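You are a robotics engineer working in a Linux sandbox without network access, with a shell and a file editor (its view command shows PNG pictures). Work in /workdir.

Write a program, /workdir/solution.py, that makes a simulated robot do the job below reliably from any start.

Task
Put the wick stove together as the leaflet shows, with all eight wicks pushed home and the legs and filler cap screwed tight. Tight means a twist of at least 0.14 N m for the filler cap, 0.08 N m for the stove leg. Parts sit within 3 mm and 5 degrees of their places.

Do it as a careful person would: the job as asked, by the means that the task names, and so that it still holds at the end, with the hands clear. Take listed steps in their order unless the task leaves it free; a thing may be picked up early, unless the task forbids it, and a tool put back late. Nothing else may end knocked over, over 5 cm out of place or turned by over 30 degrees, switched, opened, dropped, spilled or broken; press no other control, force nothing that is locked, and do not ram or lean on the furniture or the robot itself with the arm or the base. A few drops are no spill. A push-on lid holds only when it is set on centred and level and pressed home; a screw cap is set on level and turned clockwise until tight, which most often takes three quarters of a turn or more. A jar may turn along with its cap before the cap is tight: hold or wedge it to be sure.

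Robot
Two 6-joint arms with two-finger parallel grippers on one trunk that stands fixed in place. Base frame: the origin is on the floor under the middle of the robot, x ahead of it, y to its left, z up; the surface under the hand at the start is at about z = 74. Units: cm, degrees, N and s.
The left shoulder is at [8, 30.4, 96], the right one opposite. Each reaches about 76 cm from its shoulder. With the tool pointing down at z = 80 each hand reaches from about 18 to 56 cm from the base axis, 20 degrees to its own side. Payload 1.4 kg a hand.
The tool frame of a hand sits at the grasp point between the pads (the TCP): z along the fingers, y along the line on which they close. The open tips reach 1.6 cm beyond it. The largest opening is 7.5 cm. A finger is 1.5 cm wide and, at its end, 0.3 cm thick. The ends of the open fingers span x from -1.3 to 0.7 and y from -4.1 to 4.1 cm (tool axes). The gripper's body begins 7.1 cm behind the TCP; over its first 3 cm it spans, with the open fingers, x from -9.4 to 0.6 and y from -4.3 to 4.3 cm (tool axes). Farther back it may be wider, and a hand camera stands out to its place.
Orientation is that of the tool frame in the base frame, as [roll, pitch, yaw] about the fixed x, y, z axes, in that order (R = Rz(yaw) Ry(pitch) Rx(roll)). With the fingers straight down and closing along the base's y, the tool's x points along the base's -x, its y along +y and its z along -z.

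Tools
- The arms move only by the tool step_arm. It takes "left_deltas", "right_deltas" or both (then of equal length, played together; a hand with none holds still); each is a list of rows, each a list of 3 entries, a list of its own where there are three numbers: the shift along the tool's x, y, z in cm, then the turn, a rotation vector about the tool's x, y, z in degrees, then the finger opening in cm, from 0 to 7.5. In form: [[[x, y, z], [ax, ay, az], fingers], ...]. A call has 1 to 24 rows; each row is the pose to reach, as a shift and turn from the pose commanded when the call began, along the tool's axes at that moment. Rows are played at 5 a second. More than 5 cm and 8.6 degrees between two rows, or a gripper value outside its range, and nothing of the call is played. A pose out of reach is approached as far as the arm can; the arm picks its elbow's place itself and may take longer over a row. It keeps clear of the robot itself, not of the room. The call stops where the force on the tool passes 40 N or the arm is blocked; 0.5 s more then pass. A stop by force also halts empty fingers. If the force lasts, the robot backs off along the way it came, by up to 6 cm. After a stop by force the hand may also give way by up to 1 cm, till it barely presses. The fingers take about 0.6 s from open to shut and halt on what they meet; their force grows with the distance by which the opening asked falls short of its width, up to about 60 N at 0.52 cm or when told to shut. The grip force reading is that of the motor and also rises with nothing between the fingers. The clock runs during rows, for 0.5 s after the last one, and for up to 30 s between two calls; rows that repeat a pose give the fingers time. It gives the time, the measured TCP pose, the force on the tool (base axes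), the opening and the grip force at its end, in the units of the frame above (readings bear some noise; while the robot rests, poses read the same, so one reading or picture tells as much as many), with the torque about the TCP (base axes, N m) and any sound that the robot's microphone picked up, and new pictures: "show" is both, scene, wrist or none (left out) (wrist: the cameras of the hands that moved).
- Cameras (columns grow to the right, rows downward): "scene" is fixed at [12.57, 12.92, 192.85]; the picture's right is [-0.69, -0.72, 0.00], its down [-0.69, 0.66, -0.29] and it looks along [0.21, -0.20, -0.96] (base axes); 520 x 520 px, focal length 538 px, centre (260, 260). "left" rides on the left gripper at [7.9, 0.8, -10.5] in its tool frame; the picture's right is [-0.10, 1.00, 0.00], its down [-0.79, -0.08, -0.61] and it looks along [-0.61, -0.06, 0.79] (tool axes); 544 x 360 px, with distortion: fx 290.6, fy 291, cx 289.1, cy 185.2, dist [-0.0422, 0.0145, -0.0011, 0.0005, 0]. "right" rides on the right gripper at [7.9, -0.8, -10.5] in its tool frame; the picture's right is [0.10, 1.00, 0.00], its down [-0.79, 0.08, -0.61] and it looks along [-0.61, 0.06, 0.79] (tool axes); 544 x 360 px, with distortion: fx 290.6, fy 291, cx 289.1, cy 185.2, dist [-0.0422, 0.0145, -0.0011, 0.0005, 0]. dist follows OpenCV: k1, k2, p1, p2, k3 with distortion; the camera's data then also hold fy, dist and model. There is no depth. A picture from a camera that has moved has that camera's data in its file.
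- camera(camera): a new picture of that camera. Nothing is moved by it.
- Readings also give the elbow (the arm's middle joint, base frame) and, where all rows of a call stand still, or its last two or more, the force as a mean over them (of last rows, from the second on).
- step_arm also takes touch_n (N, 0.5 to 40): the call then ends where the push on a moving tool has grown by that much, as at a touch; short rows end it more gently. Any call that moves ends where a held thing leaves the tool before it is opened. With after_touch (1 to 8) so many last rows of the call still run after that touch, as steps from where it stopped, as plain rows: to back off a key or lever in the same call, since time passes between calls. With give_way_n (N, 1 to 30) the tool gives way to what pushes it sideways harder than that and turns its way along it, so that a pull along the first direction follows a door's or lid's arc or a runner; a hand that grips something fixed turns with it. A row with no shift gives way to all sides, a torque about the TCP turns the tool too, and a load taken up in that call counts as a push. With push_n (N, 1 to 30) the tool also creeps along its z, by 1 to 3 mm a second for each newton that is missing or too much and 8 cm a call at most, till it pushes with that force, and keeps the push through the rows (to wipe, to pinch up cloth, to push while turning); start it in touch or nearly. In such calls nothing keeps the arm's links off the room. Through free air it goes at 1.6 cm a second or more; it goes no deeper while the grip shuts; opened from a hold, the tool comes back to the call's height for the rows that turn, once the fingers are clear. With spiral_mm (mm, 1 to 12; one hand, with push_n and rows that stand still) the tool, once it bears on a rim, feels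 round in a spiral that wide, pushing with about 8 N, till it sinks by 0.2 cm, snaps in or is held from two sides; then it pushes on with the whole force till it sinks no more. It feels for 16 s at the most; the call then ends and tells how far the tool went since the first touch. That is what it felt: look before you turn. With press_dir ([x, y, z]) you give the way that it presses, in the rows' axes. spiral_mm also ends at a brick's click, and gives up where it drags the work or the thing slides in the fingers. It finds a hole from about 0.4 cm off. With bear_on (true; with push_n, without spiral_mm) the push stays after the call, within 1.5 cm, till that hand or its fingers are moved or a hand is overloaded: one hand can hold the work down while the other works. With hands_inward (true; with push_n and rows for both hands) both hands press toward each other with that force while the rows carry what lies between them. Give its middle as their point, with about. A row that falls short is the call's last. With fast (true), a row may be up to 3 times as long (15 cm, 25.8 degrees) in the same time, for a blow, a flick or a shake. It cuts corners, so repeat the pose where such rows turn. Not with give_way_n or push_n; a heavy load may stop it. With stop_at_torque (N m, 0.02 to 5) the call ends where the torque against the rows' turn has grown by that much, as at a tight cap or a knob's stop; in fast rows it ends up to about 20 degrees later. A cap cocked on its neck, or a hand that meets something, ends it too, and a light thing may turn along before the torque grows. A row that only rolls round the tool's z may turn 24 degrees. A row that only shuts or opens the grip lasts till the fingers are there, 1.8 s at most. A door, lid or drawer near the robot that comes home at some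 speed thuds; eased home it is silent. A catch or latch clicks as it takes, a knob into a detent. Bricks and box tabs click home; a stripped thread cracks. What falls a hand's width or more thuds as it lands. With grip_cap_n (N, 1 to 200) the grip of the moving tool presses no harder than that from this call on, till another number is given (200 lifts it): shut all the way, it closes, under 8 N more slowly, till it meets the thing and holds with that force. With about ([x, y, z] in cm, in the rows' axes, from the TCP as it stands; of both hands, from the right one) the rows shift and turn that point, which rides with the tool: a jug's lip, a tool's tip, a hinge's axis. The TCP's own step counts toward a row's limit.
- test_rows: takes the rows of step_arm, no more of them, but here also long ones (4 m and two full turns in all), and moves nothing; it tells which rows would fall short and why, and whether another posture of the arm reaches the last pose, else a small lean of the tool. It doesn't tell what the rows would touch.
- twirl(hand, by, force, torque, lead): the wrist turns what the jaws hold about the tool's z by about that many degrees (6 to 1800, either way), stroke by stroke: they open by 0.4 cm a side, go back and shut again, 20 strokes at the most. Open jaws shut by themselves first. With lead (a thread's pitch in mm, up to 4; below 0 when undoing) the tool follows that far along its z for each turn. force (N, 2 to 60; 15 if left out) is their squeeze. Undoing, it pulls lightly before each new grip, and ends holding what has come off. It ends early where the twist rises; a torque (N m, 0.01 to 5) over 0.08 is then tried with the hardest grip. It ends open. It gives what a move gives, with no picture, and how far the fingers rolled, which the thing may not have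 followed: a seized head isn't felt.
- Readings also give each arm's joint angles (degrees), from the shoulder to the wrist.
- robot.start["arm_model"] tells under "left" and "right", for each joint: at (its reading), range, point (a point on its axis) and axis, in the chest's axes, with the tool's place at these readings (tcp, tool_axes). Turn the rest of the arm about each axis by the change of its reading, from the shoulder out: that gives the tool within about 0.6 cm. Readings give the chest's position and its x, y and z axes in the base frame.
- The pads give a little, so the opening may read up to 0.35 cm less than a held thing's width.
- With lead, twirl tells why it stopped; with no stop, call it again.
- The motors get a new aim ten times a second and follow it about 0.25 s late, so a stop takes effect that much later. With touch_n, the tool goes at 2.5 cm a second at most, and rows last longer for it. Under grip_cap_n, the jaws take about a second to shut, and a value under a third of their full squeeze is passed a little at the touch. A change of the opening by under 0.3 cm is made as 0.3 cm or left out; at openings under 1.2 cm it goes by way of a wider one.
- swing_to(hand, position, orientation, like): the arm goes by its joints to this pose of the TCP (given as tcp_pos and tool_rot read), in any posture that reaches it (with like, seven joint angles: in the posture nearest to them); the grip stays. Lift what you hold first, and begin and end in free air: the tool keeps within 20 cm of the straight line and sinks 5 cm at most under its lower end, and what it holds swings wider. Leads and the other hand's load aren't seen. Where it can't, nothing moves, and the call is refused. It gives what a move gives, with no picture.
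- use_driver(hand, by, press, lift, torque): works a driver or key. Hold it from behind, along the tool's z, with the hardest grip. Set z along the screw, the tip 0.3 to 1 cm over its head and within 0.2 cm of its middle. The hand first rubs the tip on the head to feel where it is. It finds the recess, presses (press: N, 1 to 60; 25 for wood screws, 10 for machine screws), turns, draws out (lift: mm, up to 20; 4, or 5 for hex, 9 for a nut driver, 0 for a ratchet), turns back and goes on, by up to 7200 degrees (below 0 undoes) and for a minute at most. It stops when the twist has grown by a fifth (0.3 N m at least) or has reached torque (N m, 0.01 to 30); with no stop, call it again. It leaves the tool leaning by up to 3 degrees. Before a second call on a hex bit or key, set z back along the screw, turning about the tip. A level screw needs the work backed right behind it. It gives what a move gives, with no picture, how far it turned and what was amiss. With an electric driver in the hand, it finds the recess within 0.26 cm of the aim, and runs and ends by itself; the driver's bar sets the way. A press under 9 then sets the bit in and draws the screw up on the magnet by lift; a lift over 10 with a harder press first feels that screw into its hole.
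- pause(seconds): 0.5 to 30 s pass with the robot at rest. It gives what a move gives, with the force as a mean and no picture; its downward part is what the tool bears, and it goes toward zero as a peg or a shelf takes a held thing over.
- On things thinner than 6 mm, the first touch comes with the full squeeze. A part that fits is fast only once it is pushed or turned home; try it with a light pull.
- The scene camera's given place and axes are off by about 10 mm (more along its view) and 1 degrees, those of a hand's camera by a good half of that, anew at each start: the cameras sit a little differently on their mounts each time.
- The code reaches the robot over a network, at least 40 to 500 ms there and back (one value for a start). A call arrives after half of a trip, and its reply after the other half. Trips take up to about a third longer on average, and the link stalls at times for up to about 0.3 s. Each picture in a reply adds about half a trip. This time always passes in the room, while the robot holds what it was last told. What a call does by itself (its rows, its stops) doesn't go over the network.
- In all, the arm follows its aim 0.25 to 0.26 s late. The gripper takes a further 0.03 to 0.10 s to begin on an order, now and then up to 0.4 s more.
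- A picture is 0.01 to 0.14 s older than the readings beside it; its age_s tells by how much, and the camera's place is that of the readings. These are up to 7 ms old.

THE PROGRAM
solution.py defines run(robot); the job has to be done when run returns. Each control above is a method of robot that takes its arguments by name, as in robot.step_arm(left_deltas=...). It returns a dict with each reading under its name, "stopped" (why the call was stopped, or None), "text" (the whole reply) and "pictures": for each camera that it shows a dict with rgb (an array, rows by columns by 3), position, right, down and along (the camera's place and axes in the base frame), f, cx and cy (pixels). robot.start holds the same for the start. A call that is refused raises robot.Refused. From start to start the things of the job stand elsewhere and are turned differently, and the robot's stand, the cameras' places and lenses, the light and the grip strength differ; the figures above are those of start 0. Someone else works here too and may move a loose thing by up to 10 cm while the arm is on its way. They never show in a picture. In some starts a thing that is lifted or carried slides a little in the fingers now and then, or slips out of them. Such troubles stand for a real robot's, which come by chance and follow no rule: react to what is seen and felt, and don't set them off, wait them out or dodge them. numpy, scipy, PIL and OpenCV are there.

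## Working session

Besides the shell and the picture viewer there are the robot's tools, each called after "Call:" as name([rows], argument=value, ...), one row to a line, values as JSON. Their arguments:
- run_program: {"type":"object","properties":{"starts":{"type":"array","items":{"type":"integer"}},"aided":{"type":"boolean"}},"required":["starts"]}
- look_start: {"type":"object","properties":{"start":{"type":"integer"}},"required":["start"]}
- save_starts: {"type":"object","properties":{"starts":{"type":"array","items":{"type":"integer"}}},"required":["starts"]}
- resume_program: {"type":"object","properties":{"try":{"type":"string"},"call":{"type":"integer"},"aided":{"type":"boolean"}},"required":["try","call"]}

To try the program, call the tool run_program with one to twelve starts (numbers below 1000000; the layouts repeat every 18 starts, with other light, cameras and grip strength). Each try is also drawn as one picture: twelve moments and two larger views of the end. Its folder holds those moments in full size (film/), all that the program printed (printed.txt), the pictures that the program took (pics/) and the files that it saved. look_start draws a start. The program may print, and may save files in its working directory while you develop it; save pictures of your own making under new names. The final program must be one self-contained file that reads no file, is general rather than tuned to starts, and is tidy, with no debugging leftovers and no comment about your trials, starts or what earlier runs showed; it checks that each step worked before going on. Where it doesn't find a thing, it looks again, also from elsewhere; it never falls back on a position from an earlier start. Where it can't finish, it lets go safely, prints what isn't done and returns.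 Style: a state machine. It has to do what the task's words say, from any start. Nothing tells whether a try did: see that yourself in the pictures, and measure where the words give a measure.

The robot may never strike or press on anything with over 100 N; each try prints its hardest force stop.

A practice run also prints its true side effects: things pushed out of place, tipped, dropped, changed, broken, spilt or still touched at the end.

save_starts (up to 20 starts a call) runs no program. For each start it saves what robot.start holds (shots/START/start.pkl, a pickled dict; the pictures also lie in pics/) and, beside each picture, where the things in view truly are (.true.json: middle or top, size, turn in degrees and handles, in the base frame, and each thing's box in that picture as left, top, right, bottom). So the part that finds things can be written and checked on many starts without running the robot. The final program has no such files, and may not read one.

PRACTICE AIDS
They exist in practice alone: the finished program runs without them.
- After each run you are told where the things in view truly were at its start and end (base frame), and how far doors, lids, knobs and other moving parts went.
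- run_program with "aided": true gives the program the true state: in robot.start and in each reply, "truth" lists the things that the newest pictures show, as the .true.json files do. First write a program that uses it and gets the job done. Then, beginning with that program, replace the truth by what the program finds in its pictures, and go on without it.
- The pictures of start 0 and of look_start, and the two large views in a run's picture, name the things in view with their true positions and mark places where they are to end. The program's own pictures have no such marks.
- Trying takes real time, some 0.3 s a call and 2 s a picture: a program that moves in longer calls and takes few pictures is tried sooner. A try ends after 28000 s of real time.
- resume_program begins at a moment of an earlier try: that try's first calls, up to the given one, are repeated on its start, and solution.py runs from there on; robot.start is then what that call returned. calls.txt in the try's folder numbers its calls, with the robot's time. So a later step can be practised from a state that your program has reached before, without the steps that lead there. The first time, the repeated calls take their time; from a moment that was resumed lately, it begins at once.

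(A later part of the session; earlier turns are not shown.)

```bash
cd /workdir && wc -l src/* && ps aux | grep python | head; echo; tail -60 /tmp/o0; echo; tail -60 /tmp/o1
```

```text
   193 src/10_geometry.py
   484 src/20_vision.py
   294 src/25_parts.py
   216 src/30_hands.py
   163 src/35_room.py
   391 src/40_looking.py
   423 src/50_handling.py
   237 src/60_assembly.py
  2401 total
agent     5251  0.0  0.0   4320  2644 ?        S    09:44   0:00 grep python

23_0 ring.69 wick.62 leaf.63 casi.62t5 wide.74 narr.70 spre.70 ring.62 cap.61 rest.84?[ 32 -45] rest.63 rest.50 24 50s
23_2 ring.69 wick.47 leaf.69?[65 10] casi.58 wide.69 narr.75 spre.45 ring.62 cap.85 rest.70?[ 44 -38] rest.67 26 69s
23_4 ring.73 wick.49 leaf.48 casi.54t6 wide.66 narr.73 spre.82 ring.78 cap1.00 rest.83?[37 -4] rest.73 rest.39 25 52s
23_6 ring.75 wick.58 leaf.67 casi.62t8 wide.69 narr.62 spre.83 ring.61 cap.95 rest.97 rest.85 rest.70?[ 30 -10] 24 46s

23_1 ring.82 wick.53 leaf.65 casi.54t6 wide.71 narr.77 spre.61 ring.57 cap1.00 rest.99 rest.84?[ 34 -40] rest.78 24 47s
23_3 ring.73 wick.38 leaf.71 casi.57 wide.74 narr.57 spre.53 ring.65 cap.95 rest.96?[ 67 -30] rest.64 rest.66t90 26 69s
23_5 ring.71 wick.58 leaf.67 casi.50t8 wide.72 narr.53 spre.90 ring.87 cap.63 rest.70?[ 26 -18] rest.69 rest.85 24 48s
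23_7 ring.80 wick.42 leaf.65 casi.64 wide.55 narr.82 spre.38 ring.74 cap.92 rest.90 rest.55 rest.71t90 24 66s
```

```bash
cd /workdir && cat src/10_geometry.py src/20_vision.py | head -c 29000
```

```text
"""Puts a wick stove together with two arms, guided by the cameras on their hands.

Every part is a small 3D model whose edges are fitted to the pictures. The tank serves as the
target on which the arms are calibrated, and each part is steered onto its seat by eye.
Units: cm, degrees, N. Poses are 4 x 4 matrices in the robot's base frame.
"""
import copy
import heapq
import itertools

import cv2
import numpy as np
from scipy.optimize import least_squares
from scipy.spatial.distance import cdist
from scipy.spatial.transform import Rotation

# ---------------------------------------------------------------------------------------------
# Poses
# ---------------------------------------------------------------------------------------------

UP = np.array([0.0, 0.0, 1.0])
TABLE = 74.0
BOARD = 75.0


def sind(a):
    return np.sin(np.radians(a))


def cosd(a):
    return np.cos(np.radians(a))


def heading(v):
    return float(np.degrees(np.arctan2(v[1], v[0])))


def wrap(angle, period=360.0):
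    return (angle + period / 2) % period - period / 2


def norm(v):
    return np.linalg.norm(v, axis=-1)


def unit(v):
    v = np.asarray(v, float)
    return v / np.maximum(norm(v), 1e-9)[..., None]


def rot_x(a):
    c, s = cosd(a), sind(a)
    return np.array([[1, 0, 0], [0, c, -s], [0, s, c]])


def rot_y(a):
    c, s = cosd(a), sind(a)
    return np.array([[c, 0, s], [0, 1, 0], [-s, 0, c]])


def rot_z(a):
    c, s = cosd(a), sind(a)
    return np.array([[c, -s, 0], [s, c, 0], [0, 0, 1]])


def from_rotvec(w):
    return cv2.Rodrigues(np.radians(np.asarray(w, float)))[0]


def to_rotvec(R):
    return Rotation.from_matrix(R[:3, :3]).as_rotvec(degrees=True)


def turn_onto(a, b):
    """The smallest rotation that takes direction a to direction b."""
    axis = np.cross(a, b)
    return from_rotvec(unit(axis) * np.degrees(np.arctan2(norm(axis), np.dot(a, b))))


def pose(p=(0, 0, 0), R=None):
    T = np.eye(4)
    T[:3, 3] = p
    if R is not None:
        T[:3, :3] = R
    return T


def inverse(T):
    return pose(-T[:3, :3].T @ T[:3, 3], T[:3, :3].T)


def apply(T, X):
    return np.asarray(X, float) @ T[:3, :3].T + T[:3, 3]


def about(point, R):
    """The motion that turns by R about a point."""
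    point = np.asarray(point, float)
    return pose(point - R @ point, R)


def shifted(T, by):
    return pose(by) @ T


def raised(T, by):
    return shifted(T, by * UP)


def between(A, B, share):
    turn = to_rotvec(B[:3, :3] @ A[:3, :3].T)
    return pose(A[:3, 3] + share * (B[:3, 3] - A[:3, 3]), from_rotvec(share * turn) @ A[:3, :3])


def gap(A, B):
    """Distance and angle between two poses."""
    return float(norm(A[:3, 3] - B[:3, 3])), float(norm(to_rotvec(A[:3, :3] @ B[:3, :3].T)))


def tilt(T):
    return float(np.degrees(np.arccos(np.clip(T[2, 2], -1, 1))))


def polar(radius, angle, z=0.0):
    return np.array([radius * cosd(angle), radius * sind(angle), z])


FINGERS_DOWN = np.diag([-1.0, 1.0, -1.0])


def tool_rotation(yaw, pitch=0.0):
    """The tool looking towards yaw, its fingers leaning forward by pitch and closing level."""
    return rot_z(yaw) @ rot_y(-pitch) @ FINGERS_DOWN


# ---------------------------------------------------------------------------------------------
# Arm kinematics
# ---------------------------------------------------------------------------------------------

MIRROR = {"right": 1.0, "left": -1.0}
UPPER_ARM, FOREARM, ELBOW_BEND, WRIST_LINK = 26.40, 25.22, 13.76, 7.44
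WRIST_IN_TOOL = np.array([-4.41, 0.0, -16.59])
JOINT_LOW = np.array([-148.0, -88.0, 2.0, -88.0, 2.0, -118.0])
JOINT_HIGH = np.array([173.0, 118.0, 175.0, 88.0, 178.0, 118.0])


def arm_root(side):
    return np.array([6.0, -30.0 * MIRROR[side], 96.0])


def bearing(side, point):
    return heading(np.asarray(point[:2]) - arm_root(side)[:2])


def arm_points(side, q):
    """Shoulder, elbow, end of the forearm and wrist centre for the joint angles q."""
    slopes = np.array([q[1], q[1] + q[2] - ELBOW_BEND, q[1] + q[2] + q[3]])
    lengths = np.array([UPPER_ARM, FOREARM, WRIST_LINK])
    out = 2.0 + np.r_[0.0, np.cumsum(lengths * sind(slopes))]
    height = np.r_[0.0, np.cumsum(lengths * cosd(slopes))]
    yaw = MIRROR[side] * q[0]
    return arm_root(side) + np.stack([out * cosd(yaw), out * sind(yaw), height], 1)


def forward(side, q):
    m = MIRROR[side]
    R = (rot_z(m * q[0]) @ rot_y(q[1] + q[2] + q[3] - 180) @ rot_x(m * (90 - q[4]))
         @ rot_z(-m * q[5]) @ FINGERS_DOWN)
    return pose(arm_points(side, q)[3] - R @ WRIST_IN_TOOL, R)


def backward(side, T):
    """Joint angles for a tool pose, and their leeway in degrees (below 0: out of reach)."""
    m = MIRROR[side]
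    wrist = apply(T, WRIST_IN_TOOL) - arm_root(side)
    yaw = heading(wrist)
    M = rot_z(-yaw) @ T[:3, :3] @ FINGERS_DOWN
    slope = 180 + np.degrees(np.arctan2(M[0, 2], M[2, 2]))
    lean = np.degrees(np.arcsin(np.clip(-M[1, 2], -1, 1)))
    roll = np.degrees(np.arctan2(M[1, 0], M[1, 1]))
    out = np.hypot(wrist[0], wrist[1]) - 2.0 - WRIST_LINK * sind(slope)
    height = wrist[2] - WRIST_LINK * cosd(slope)
    span = np.hypot(out, height)
    cosine = (span ** 2 - UPPER_ARM ** 2 - FOREARM ** 2) / (2 * UPPER_ARM * FOREARM)
    bend = np.degrees(np.arccos(np.clip(cosine, -1, 1)))
    shoulder = np.degrees(np.arctan2(out, height)
                          - np.arctan2(FOREARM * sind(bend), UPPER_ARM + FOREARM * cosd(bend)))
    elbow = bend + ELBOW_BEND
    q = np.array([m * yaw, shoulder, elbow, slope - shoulder - elbow, 90 - m * lean, -m * roll])
    stretch = 5.0 * (UPPER_ARM + FOREARM - 0.3 - span)
    return q, float(min((q - JOINT_LOW).min(), (JOINT_HIGH - q).min(), stretch))


# ---------------------------------------------------------------------------------------------
# Shapes and their edges in a picture
# ---------------------------------------------------------------------------------------------

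# Materials. At an edge, the one listed first tells which change of colour to look for.
# Cast iron shows light where it faces up, and dark elsewhere.
(FINGER, HOLE, COTTON, RED, GREEN, BRASS, PAPER, LIP, BORE, INSIDE, LIT, IRON, MESH, SHEET, STEEL, WOOD,
 NOTHING, CAST) = range(18)
CONTRAST = {FINGER: (-0.5, -0.5, -0.5), HOLE: (-0.6, -0.4, 0.0), (COTTON, WOOD): (-0.7, -0.2, 1.5),
            RED: (0.6, -1.0, 0.0), GREEN: (-1.0, 0.9, 0.0), BRASS: (0.45, 0.35, -1.0),
            PAPER: (0.3, 0.3, 0.3), LIP: (0.4, 0.4, 0.4), INSIDE: (-0.4, -0.4, -0.2),
            LIT: (0.6, -1.8, 1.3), IRON: (-0.5, -0.5, 0.0), MESH: (-0.4, -0.4, -0.2),
            WOOD: (1.0, -0.3, -0.7), (GREEN, BRASS): (-1.0, 0.5, 0.5), (LIT, IRON): (0.4, 0.4, 0.4),
            (COTTON, GREEN): (1.0, -0.9, 0.3), (COTTON, BRASS): (-0.45, -0.35, 1.0)}
BRIGHT_LINE = (0.0, 0.0, 0.0, 1.0)

# Colours, as ranges of log(red / green), log(blue / green) and log(brightness) against the table's.
COLOURS = {COTTON: ((0.045, 0.21), (-0.15, 0.14), (-0.45, 2)), LIP: ((0.04, 0.17), (-0.09, 0.16), (-0.6, 2)),
           LIT: ((0.04, 0.18), (0.015, 0.17), (-0.8, 0.45)), IRON: ((0.035, 0.19), (0.0, 0.18), (-3, -0.2)),
           BRASS: ((0.1, 0.6), (-2, -0.55), (-3, 2)), RED: ((0.55, 3), (-0.6, 0.2), (-3, 2)),
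           GREEN: ((-2, -0.2), (-0.45, 0.05), (-3, 2)), WOOD: ((0.17, 0.45), (-0.48, -0.16), (-3, 2))}
COMMON_TINTS = np.array([(0, 0), (0.28, -0.29), (0.09, 0.07)])  # table, wood and grey
TABLE_TINT = np.array([-0.08, -0.07])


def contrast_table():
    table = np.zeros((NOTHING + 1, NOTHING + 1, 4), np.float32)
    for a, b in itertools.combinations(range(NOTHING + 1), 2):
        table[a, b, :3] = CONTRAST.get((a, b), CONTRAST.get(a, 0.0))
        table[b, a] = -table[a, b]
    return table


EDGE_CONTRAST = contrast_table()


class Shape:
    """Turned surfaces with axes along z, and flat faces, each of some material."""

    def __init__(self, step=0.3):
        self.step = step
        self.cones = np.zeros((0, 8))
        self.triangles = np.zeros((0, 3, 3))
        self.triangle_material = np.zeros(0, int)
        self.creases = np.zeros((0, 6))
        self.glints = np.zeros((0, 6))

    def circle(self, radius, z, at=(0, 0)):
        count = int(np.clip(2 * np.pi * radius / self.step, 14, 100))
        a = np.arange(count) * 360.0 / count
        return np.stack([at[0] + radius * cosd(a), at[1] + radius * sind(a), z + 0 * a,
                         -sind(a), cosd(a), 0 * a], 1)

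    def bead(self, radius, z):
        """Adds a rolled rim, which shows as a bright line."""
        self.glints = np.vstack([self.glints, self.circle(radius, z)])
        return self

    def turned(self, profile, material, at=(0, 0), inner=None, creased=True):
        """Adds the surface of a profile of (radius, z), listed from the foot up and inwards."""
        for (r0, z0), (r1, z1) in zip(profile, profile[1:]):
            z1 += 1e-3 * (z0 == z1)
            row = [at[0], at[1], r0, z0, r1, z1, material, material if inner is None else inner]
            self.cones = np.vstack([self.cones, row])
        self.creases = np.vstack([self.creases] + [self.circle(r, z, at) for r, z in profile if r and creased])
        return self

    def face(self, corners, material):
        """Adds a flat face; all of it must be in sight from its first corner."""
        P = np.array(corners, float)
        fan = [[P[0], P[i], P[i + 1]] for i in range(1, len(P) - 1)]
        self.triangles = np.concatenate([self.triangles, fan])
        self.triangle_material = np.r_[self.triangle_material, [material] * len(fan)]
        for a, b in zip(P, np.roll(P, -1, 0)):
            count = int(np.clip(round(norm(b - a) / self.step), 1, 40))
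            share = (np.arange(count)[:, None] + 0.5) / count
            line = np.c_[a + share * (b - a), np.tile(unit(b - a), (count, 1))]
            self.creases = np.vstack([self.creases, line])
        self.creases = self.creases[np.unique(self.creases[:, :3].round(3), axis=0, return_index=True)[1]]
        return self

    def loft(self, sections, material):
        """Adds the solid that joins cross-sections with equally many corners."""
        self.face(sections[0], material).face(sections[-1], material)
        for A, B in zip(sections, sections[1:]):
            for i in range(len(A)):
                self.face([A[i - 1], A[i], B[i], B[i - 1]], material)
        return self

    def box(self, low, high, material, T=np.eye(4)):
        plan = [(low[0], low[1]), (high[0], low[1]), (high[0], high[1]), (low[0], high[1])]
        return self.loft([apply(T, [(x, y, z) for x, y in plan]) for z in (low[2], high[2])], material)

    def cast(self, eye, rays, up):
        """Distance to, and material of, what each ray meets first."""
        depths, materials = [np.full((len(rays), 1), 1e6)], [np.full((len(rays), 1), NOTHING)]
        if len(self.cones):
            cx, cy, r0, z0, r1, z1, outer, inner = self.cones.T
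            slope = (r1 - r0) / (z1 - z0)
            ox, oy, r = eye[0] - cx, eye[1] - cy, r0 + slope * (eye[2] - z0)
            dx, dy, dz = rays[:, :1], rays[:, 1:2], rays[:, 2:]
            a = dx * dx + dy * dy - (slope * dz) ** 2
            b = ox * dx + oy * dy - r * slope * dz
            square = b * b - a * (ox * ox + oy * oy - r * r)
            root = np.sqrt(np.maximum(square, 0))
            for sign, material in ((-1, outer), (1, inner)):
                t = (sign * root - b) / a
                z = eye[2] + t * dz
                depths.append(np.where((square > 0) & (t > 0) & ((z - z0) * (z - z1) <= 0), t, np.inf))
                materials.append(np.broadcast_to(material.astype(int), t.shape))
        if len(self.triangles):
            V = self.triangles - eye
            normals = np.cross(V, np.roll(V, -1, 1))
            volume = (V[:, 0] * normals[:, 1]).sum(1)
            sides = np.einsum("rk,tek->ert", rays, normals * np.sign(volume)[:, None, None])
            depths.append(np.where(sides.min(0) >= 0, np.abs(volume) / (sides.sum(0) + 1e-12), np.inf))
            shade = np.where(np.abs(unit(normals.sum(1)) @ up) > 0.7, LIT, IRON)
            material = np.where(self.triangle_material == CAST, shade, self.triangle_material)
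            materials.append(np.broadcast_to(material, depths[-1].shape))
        depths, materials = np.hstack(depths), np.hstack(materials)
        first = np.arange(len(rays)), depths.argmin(1)
        return depths[first], materials[first]

    def outline(self, eye):
        """Points and directions of all glints, all creases and the turned surfaces' flanks."""
        lines = [self.glints, self.creases]
        for cx, cy, r0, z0, r1, z1, _, _ in self.cones:
            count = int(abs(z1 - z0) / self.step)
            slope = (r1 - r0) / (z1 - z0)
            cosine = (r0 + slope * (eye[2] - z0)) / np.hypot(eye[0] - cx, eye[1] - cy)
            if count == 0 or abs(cosine) >= 1:
                continue
            share = (np.arange(count)[:, None] + 0.5) / count
            for sign in (-1, 1):
                a = heading(eye - (cx, cy, 0)) + sign * np.degrees(np.arccos(cosine))
                foot, top = polar(r0, a, z0), polar(r1, a, z1)
                lines.append(np.c_[(cx, cy, 0) + foot + share * (top - foot),
                                   np.tile(unit(top - foot), (count, 1))])
        lines = np.vstack(lines)
        return lines[:, :3], lines[:, 3:]


class Body:
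    """A shape at a pose."""

    def __init__(self, shape, T):
        self.shape, self.T = shape, T

    @property
    def place(self):
        return self.T[:3, 3]

    def cast(self, eye, rays):
        return self.shape.cast(apply(inverse(self.T), eye), rays @ self.T[:3, :3], self.T[2, :3])


class Shot:
    """A picture, the pose T of its camera, and the robot's own parts that show in it."""

    def __init__(self, picture, T, fingers):
        self.rgb = cv2.GaussianBlur(np.asarray(picture["rgb"], np.float32), (0, 0), 0.7)
        self.focal = np.array([picture["f"], picture.get("fy", picture["f"])], float)
        self.centre = np.array([picture["cx"], picture["cy"]], float)
        self.lens = np.array(picture.get("dist", np.zeros(5)), float)
        self.size = np.array(self.rgb.shape[1::-1])
        self.T = T
        self.fingers = [(f.shape, inverse(self.T) @ f.T) for f in fingers]
        light = cv2.GaussianBlur(self.rgb.mean(2), (0, 0), 4)[..., None] + 40
        self.slopes = [cv2.Sobel(self.rgb, cv2.CV_32F, *d) * 20 / light for d in ((1, 0), (0, 1))]
        self.relief = self.rgb.min(2) * 100 / light[..., 0]
        self.tints, self.maps = balanced_tints(self.rgb), {}

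    @property
    def eye(self):
        return self.T[:3, 3]

    def from_pose(self, T, fingers=None):
        """The same picture with its camera at another pose."""
        shot = copy.copy(self)
        shot.T = T
        if fingers is not None:
            shot.fingers = [(f.shape, inverse(T) @ f.T) for f in fingers]
        return shot

    def own_parts(self):
        return [Body(shape, self.T @ T) for shape, T in self.fingers]

    def project(self, X):
        Y = apply(inverse(self.T), X)
        depth = np.maximum(Y[..., 2], 0.1)
        x, y = Y[..., 0] / depth, Y[..., 1] / depth
        k1, k2, p1, p2, _ = self.lens
        r2 = x * x + y * y
        gain = 1 + k1 * r2 + k2 * r2 * r2
        bent = np.stack([x * gain + 2 * p1 * x * y + p2 * (r2 + 2 * x * x),
                         y * gain + 2 * p2 * x * y + p1 * (r2 + 2 * y * y)], -1)
        return bent * self.focal + self.centre

    def rays(self, pixels):
        flat = (np.asarray(pixels, float).reshape(-1, 1, 2) - self.centre) / self.focal
        flat = cv2.undistortPoints(flat, np.eye(3), self.lens)[:, 0] if len(flat) else flat[:, 0]
        return unit(np.c_[flat, np.ones(len(flat))]) @ self.T[:3, :3].T

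    def shows(self, pixels, margin=3):
        return ((pixels > margin) & (pixels < self.size - 1 - margin)).all(-1)

    def likeness(self, material):
        """How far each pixel has the material's colour, from 0 to 1."""
        if material not in self.maps:
            low, high = np.array(COLOURS[material], np.float32).T
            inside = np.minimum(self.tints - low, high - self.tints) / np.float32((0.04, 0.04, 0.2))
            self.maps[material] = np.clip(0.5 + inside.min(2), 0, 1)
        return self.maps[material]

    def beside_fingers(self):
        """1 for the pixels that do not show the camera's own gripper."""
        if FINGER not in self.maps:
            pixels = np.stack(np.meshgrid(*(np.arange(2, n, 4) for n in self.size)), -1)
            free = cast_all(self.own_parts(), self.eye, self.rays(pixels))[1] == NOTHING
            free = cv2.erode(free.reshape(pixels.shape[:2]).astype(np.float32), np.ones((3, 3), np.uint8))
            self.maps[FINGER] = cv2.resize(free, self.size, interpolation=cv2.INTER_NEAREST)
        return self.maps[FINGER]

    def beside_cloth(self):
        """1 for the pixels that show no blue checked cloth."""
        blue = (self.tints[..., 1] > 0.22).astype(np.float32)
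        return 1 - cv2.morphologyEx(cv2.medianBlur(blue, 3), cv2.MORPH_CLOSE, np.ones((29, 29), np.uint8))

    def edge_strength(self, pixels, normals, contrast):
        """How well the picture at pixels [edge, trial] shows each edge's change of colour."""
        sx, sy = (sample(s, pixels) for s in self.slopes)
        across = sx * normals[:, None, :1] + sy * normals[:, None, 1:]
        known = np.abs(contrast).sum(1)[:, None] > 0
        strength = np.where(known, (across * contrast[:, None, :3]).sum(-1), 0.6 * norm(across))
        glint = contrast[:, 3] > 0
        if glint.any():
            a, b, c = (sample(self.relief, pixels[glint] + d * normals[glint, None]) for d in (-2, 0, 2))
            strength[glint] = b - 0.5 * (a + c) - 0.25 * np.abs(a - c)
        return strength


def balanced_tints(rgb):
    """The colours of a picture, freed of the camera's cast and gain."""
    logs = np.log(rgb + 8)
    tints = np.stack([logs[..., 0] - logs[..., 1], logs[..., 2] - logs[..., 1], logs.mean(2)], 2)
    some = tints[::8, ::8].reshape(-1, 3)
    casts = TABLE_TINT + np.array(list(itertools.product(np.arange(-0.06, 0.061, 0.015), repeat=2)))
    near = np.stack([np.exp(-(cdist(casts + tint, some[:, :2]) / 0.025) ** 2) for tint in COMMON_TINTS])
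    best = np.sqrt(near.mean(2)).sum(0).argmax()
    weights = near[:2, best].sum(0) + 1e-6
    return tints - np.float32([*casts[best], np.average(some[:, 2], weights=weights)])


def stated_camera(picture):
    U, _, Vt = np.linalg.svd(np.stack([picture["right"], picture["down"], picture["along"]], 1))
    return pose(picture["position"], U @ Vt)


def sample(image, pixels):
    """Image values at pixels [n, m, 2]; 0 outside the image."""
    pixels = np.clip(pixels, -9, 9999).astype(np.float32)
    return cv2.remap(image, pixels[..., 0], pixels[..., 1], cv2.INTER_LINEAR)


def cast_all(bodies, eye, rays):
    depths, materials = (np.array(v) for v in zip(*[b.cast(eye, rays) for b in bodies]))
    first = depths.argmin(0), np.arange(len(rays))
    return depths[first], materials[first]


class Edges:
    """The points at which some bodies should show an edge in a shot."""

    def __init__(self, shot, bodies, others=()):
        self.shot = shot
        scene = [*bodies, *others, *shot.own_parts()]
        outlines = [(b.T, *b.shape.outline(apply(inverse(b.T), shot.eye))) for b in bodies]
        X = np.vstack([apply(T, points) for T, points, _ in outlines])
        along = np.vstack([directions @ T[:3, :3].T for T, _, directions in outlines])
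        glint = np.concatenate([np.arange(len(o[1])) < len(b.shape.glints) for b, o in zip(bodies, outlines)])
        keep = shot.shows(shot.project(X))
        X, along, glint = X[keep], along[keep], glint[keep]
        keep = cast_all(scene, shot.eye, unit(X - shot.eye))[0] > norm(X - shot.eye) - 0.06
        X, along, glint = X[keep], along[keep], glint[keep]
        pixels = shot.project(X)
        normals = unit((shot.project(X + 0.01 * along) - pixels)[:, ::-1] * (1, -1))
        probes = pixels + np.array([-1.6, -0.1, 0.1, 1.6])[:, None, None] * normals
        m = cast_all(scene, shot.eye, shot.rays(probes))[1].reshape(4, -1)
        keep = (m[0] == m[1]) & (m[2] == m[3]) & (m[1] != m[2]) | glint
        if shot.fingers:
            keep &= m.min(0) != FINGER
        self.X, self.normals, self.sides = X[keep], normals[keep], m[1:3].T[keep]
        self.contrast = np.where(glint[:, None], BRIGHT_LINE, EDGE_CONTRAST[m[2], m[1]])[keep]

    def __len__(self):
        return len(self.X)

    def thinned(self, count):
        keep = np.unique(np.linspace(0, len(self) - 1, min(count, len(self))).astype(int))
        self.X, self.normals, self.sides, self.contrast = (
            values[keep] for values in (self.X, self.normals, self.sides, self.contrast))
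        return self

    def scores(self, pixels):
        """Mean clipped edge strength for trial places pixels [edge, trial]."""
        return np.clip(self.shot.edge_strength(pixels, self.normals, self.contrast), -10, 25).mean(0)

    def colour_scores(self, pixels, material, likeness):
        """How far the material's colour lies on its side of the outline, and only there."""
        side = np.diff((self.sides == material).astype(int))[:, 0]
        step = 1.8 * (side[:, None] * self.normals)[side != 0, None]
        if len(step) == 0:
            return np.zeros(pixels.shape[1])
        inner, outer = (sample(likeness, pixels[side != 0] + d) for d in (step, -1.5 * step))
        return (inner - outer).mean(0)

    def best_shift(self, reach):
        """The shift of the whole outline in the picture that matches best."""
        steps = np.arange(-reach, reach + 1, 2.0 if reach > 12 else 1.0)
        shifts = np.stack(np.meshgrid(steps, steps), -1).reshape(-1, 2)
        few = copy.copy(self).thinned(120)
        scores = few.scores(self.shot.project(few.X)[:, None] + shifts)
        return shifts[np.argmax(scores * (1 - 0.1 * (norm(shifts) / reach) ** 2))]

    def search(self, pixels, reach):
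        """The strongest edge near each of the pixels along its normal: place and strength."""
        steps = np.arange(-reach - 0.5, reach + 0.51, 0.5)
        trials = pixels[:, None] + steps[:, None] * self.normals[:, None]
        strength = self.shot.edge_strength(trials, self.normals, self.contrast)
        i = np.clip((strength * np.exp(-0.5 * (steps / reach) ** 2)).argmax(1), 1, len(steps) - 2)
        a, b, c = (strength[np.arange(len(i)), i + k] for k in (-1, 0, 1))
        offset = steps[i] + 0.5 * np.clip(0.5 * (a - c) / np.minimum(a - 2 * b + c, -1e-6), -1, 1)
        return pixels + offset[:, None] * self.normals, b


class Fit:
    """The outcome of a fit: the motion that it made, and how well the edges then agree."""

    def __init__(self, motion, agreement, points):
        self.motion, self.agreement, self.points = motion, agreement, points

    def good(self, agreement=0.5, points=15):
        return self.agreement >= agreement and self.points >= points


def fit(shots, bodies, spread, others=(), frame=None, jump=0, reaches=(5, 3.5, 2.5, 2, 2)):
    """Moves the bodies together till their edges lie on those in the shots.

    spread: how far they may be off, as three shifts along and three turns about frame's axes.
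    jump: how far off they may be in all or each of the pictures, in pixels, if more than the first reach.
    """
    frame = pose(bodies[0].place) if frame is None else frame
    start = [b.T for b in bodies]
    spread, x = np.asarray(spread, float), np.zeros(6)
    jumps = dict(zip(shots, np.broadcast_to(jump, len(shots))))
    motion, agreement, count = np.eye(4), 0.0, 0
    for turn, reach in enumerate(reaches):
        if turn in (0, 1, 3):
            sets = [e for e in (Edges(s, bodies, others) for s in shots) if len(e) >= 4]
            local = [apply(inverse(motion @ frame), e.X) for e in sets]
        if not sets:
            return Fit(motion, 0.0, 0)
        targets, clear = [], []
        for e, P in zip(sets, local):
            shift = e.best_shift(jumps[e.shot]) if jumps[e.shot] and turn == 0 else 0.0
            found, strength = e.search(e.shot.project(apply(motion @ frame, P)) + shift, reach)
            targets.append(found)
            clear.append(np.clip((strength - 2) / 10, 0, 1))
        clear = np.concatenate(clear)
        weights = clear * np.concatenate([np.full(len(e), min(1.0, 60 / len(e))) for e in sets])
        for inner in range(4):
            F = motion @ frame
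            rows, errors = [], []
            for e, P, found in zip(sets, local, targets):
                X = apply(F, P)
                pixels = e.shot.project(X)
                pull = np.stack([((e.shot.project(X + 0.01 * axis) - pixels) * e.normals).sum(1) / 0.01
                                 for axis in F[:3, :3].T], 1)
                rows.append(np.c_[pull, np.radians(np.cross(P, pull))])
                errors.append(((found - pixels) * e.normals).sum(1))
            J, errors = np.vstack(rows), np.concatenate(errors)
            tolerance = max(0.8, reach / 4) + (np.max(jump) if turn == inner == 0 else 0)
            w = weights / (1 + (errors / tolerance) ** 2) / 0.7 ** 2
            x += np.linalg.solve(J.T @ (J * w[:, None]) + np.diag(spread ** -2),
                                 J.T @ (w * errors) - x / spread ** 2)
            motion = frame @ pose(x[:3], from_rotvec(x[3:])) @ inverse(frame)
        for b, T in zip(bodies, start):
            b.T = motion @ T
        count, share = len(errors), np.concatenate([np.full(len(e), min(1.0, 40 / len(e))) for e in sets])
        agreement = float(np.average((np.abs(errors) < 1.2) & (clear > 0.25 * clear.max()), weights=share))
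    return Fit(motion, agreement, count)


def match(shots, bodies, spread, enough=0.7, tries=5, frame=None, jump=0, **options):
    """Fits from several starting poses within the spread and keeps the best outcome."""
    frame = pose(bodies[0].place) if frame is None else frame
    start, best = [b.T for b in bodies], Fit(np.eye(4), -1.0, 0)
    chance = np.random.default_rng(1)
    for scatter, leap in [(0, 1), (0, 0.3)] + [(1, 1)] * (tries - 1):
        x = chance.uniform(-1, 1, 6) * spread * scatter
        nudge = frame @ pose(x[:3], from_rotvec(x[3:])) @ inverse(frame)
        for b, T in zip(bodies, start):
            b.T = nudge @ T
        outcome = fit(shots, bodies, spread, frame=nudge @ frame, jump=np.multiply(jump, leap), **options)
        if outcome.agreement > best.agreement:
            best = Fit(outcome.motion @ nudge, outcome.agreement, outcome.points)
        if best.agreement >= enough:
            break
    for b, T in zip(bodies, start):
        b.T = best.motion @ T
    return best


SCAN_STEP, SCAN_TILE, FARTHEST = 0.3, 20, 65.0


def grid(low, high):
    x, y = (np.arange(a, b, SCAN_STEP) for a, b in zip(low[:2], high[:2]))
    return np.stack(np.meshgrid(x, y, [TABLE], indexing="ij"), -1)[:, :, 0]


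class Cover:
    """What hides places from a camera: all within the outlines of some things, and what lies behind others."""

    def __init__(self, outlined, blocks):
        self.hulls, self.blocks = [apply(thing.T, thing.kind.hull) for thing in outlined], blocks

    def free(self, shot):
        """1 for the pixels that show neither the gripper nor one of the outlined things."""
        free = shot.beside_fingers().copy()
        for points in self.hulls:
            points = points[apply(inverse(shot.T), points)[:, 2] > 2]
            if len(points) > 2:
                corners = cv2.convexHull(np.clip(shot.project(points), -3000, 3000).astype(np.int32))
                cv2.fillConvexPoly(free, corners, 0)
                cv2.polylines(free, [corners], True, 0, 5)
        return free

    def sight(self, shot, points, free=None):
        """How well each of a grid of points can be made out, from 0 to 1."""
        free = self.free(shot) if free is None else free
        pixels, distance = shot.project(points), norm(points - shot.eye)
        clear = (sample(free, pixels) > 0.5) & shot.shows(pixels, 10) & (distance < FARTHEST)
        for block in self.blocks:
            back = inverse(block.T)
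            clear[clear] = ~block.kind.solid.hides(apply(back, shot.eye), apply(back, points[clear]))
        return clear * np.minimum(1, 32 / distance) ** 2


class Sketch:
    """What is looked for in a search: a shape in some postures, a point on it and its colour there."""

    def __init__(self, shape, mark, colour, least, turns=(0,), posture=np.eye(4)):
        self.shape, self.mark, self.colour, self.least = shape, np.array(mark, float), colour, least
        self.postures = [pose(R=rot_z(a)) @ posture for a in turns]

    def scan(self, shot, likeness, posture, places, wanted):
        """How well a shot shows the sketch at those of a grid of places that are wanted."""
        scores = np.zeros(places.shape[:2], np.float32)
        bare = shot.from_pose(shot.T, ())
        for i, j in itertools.pr
```

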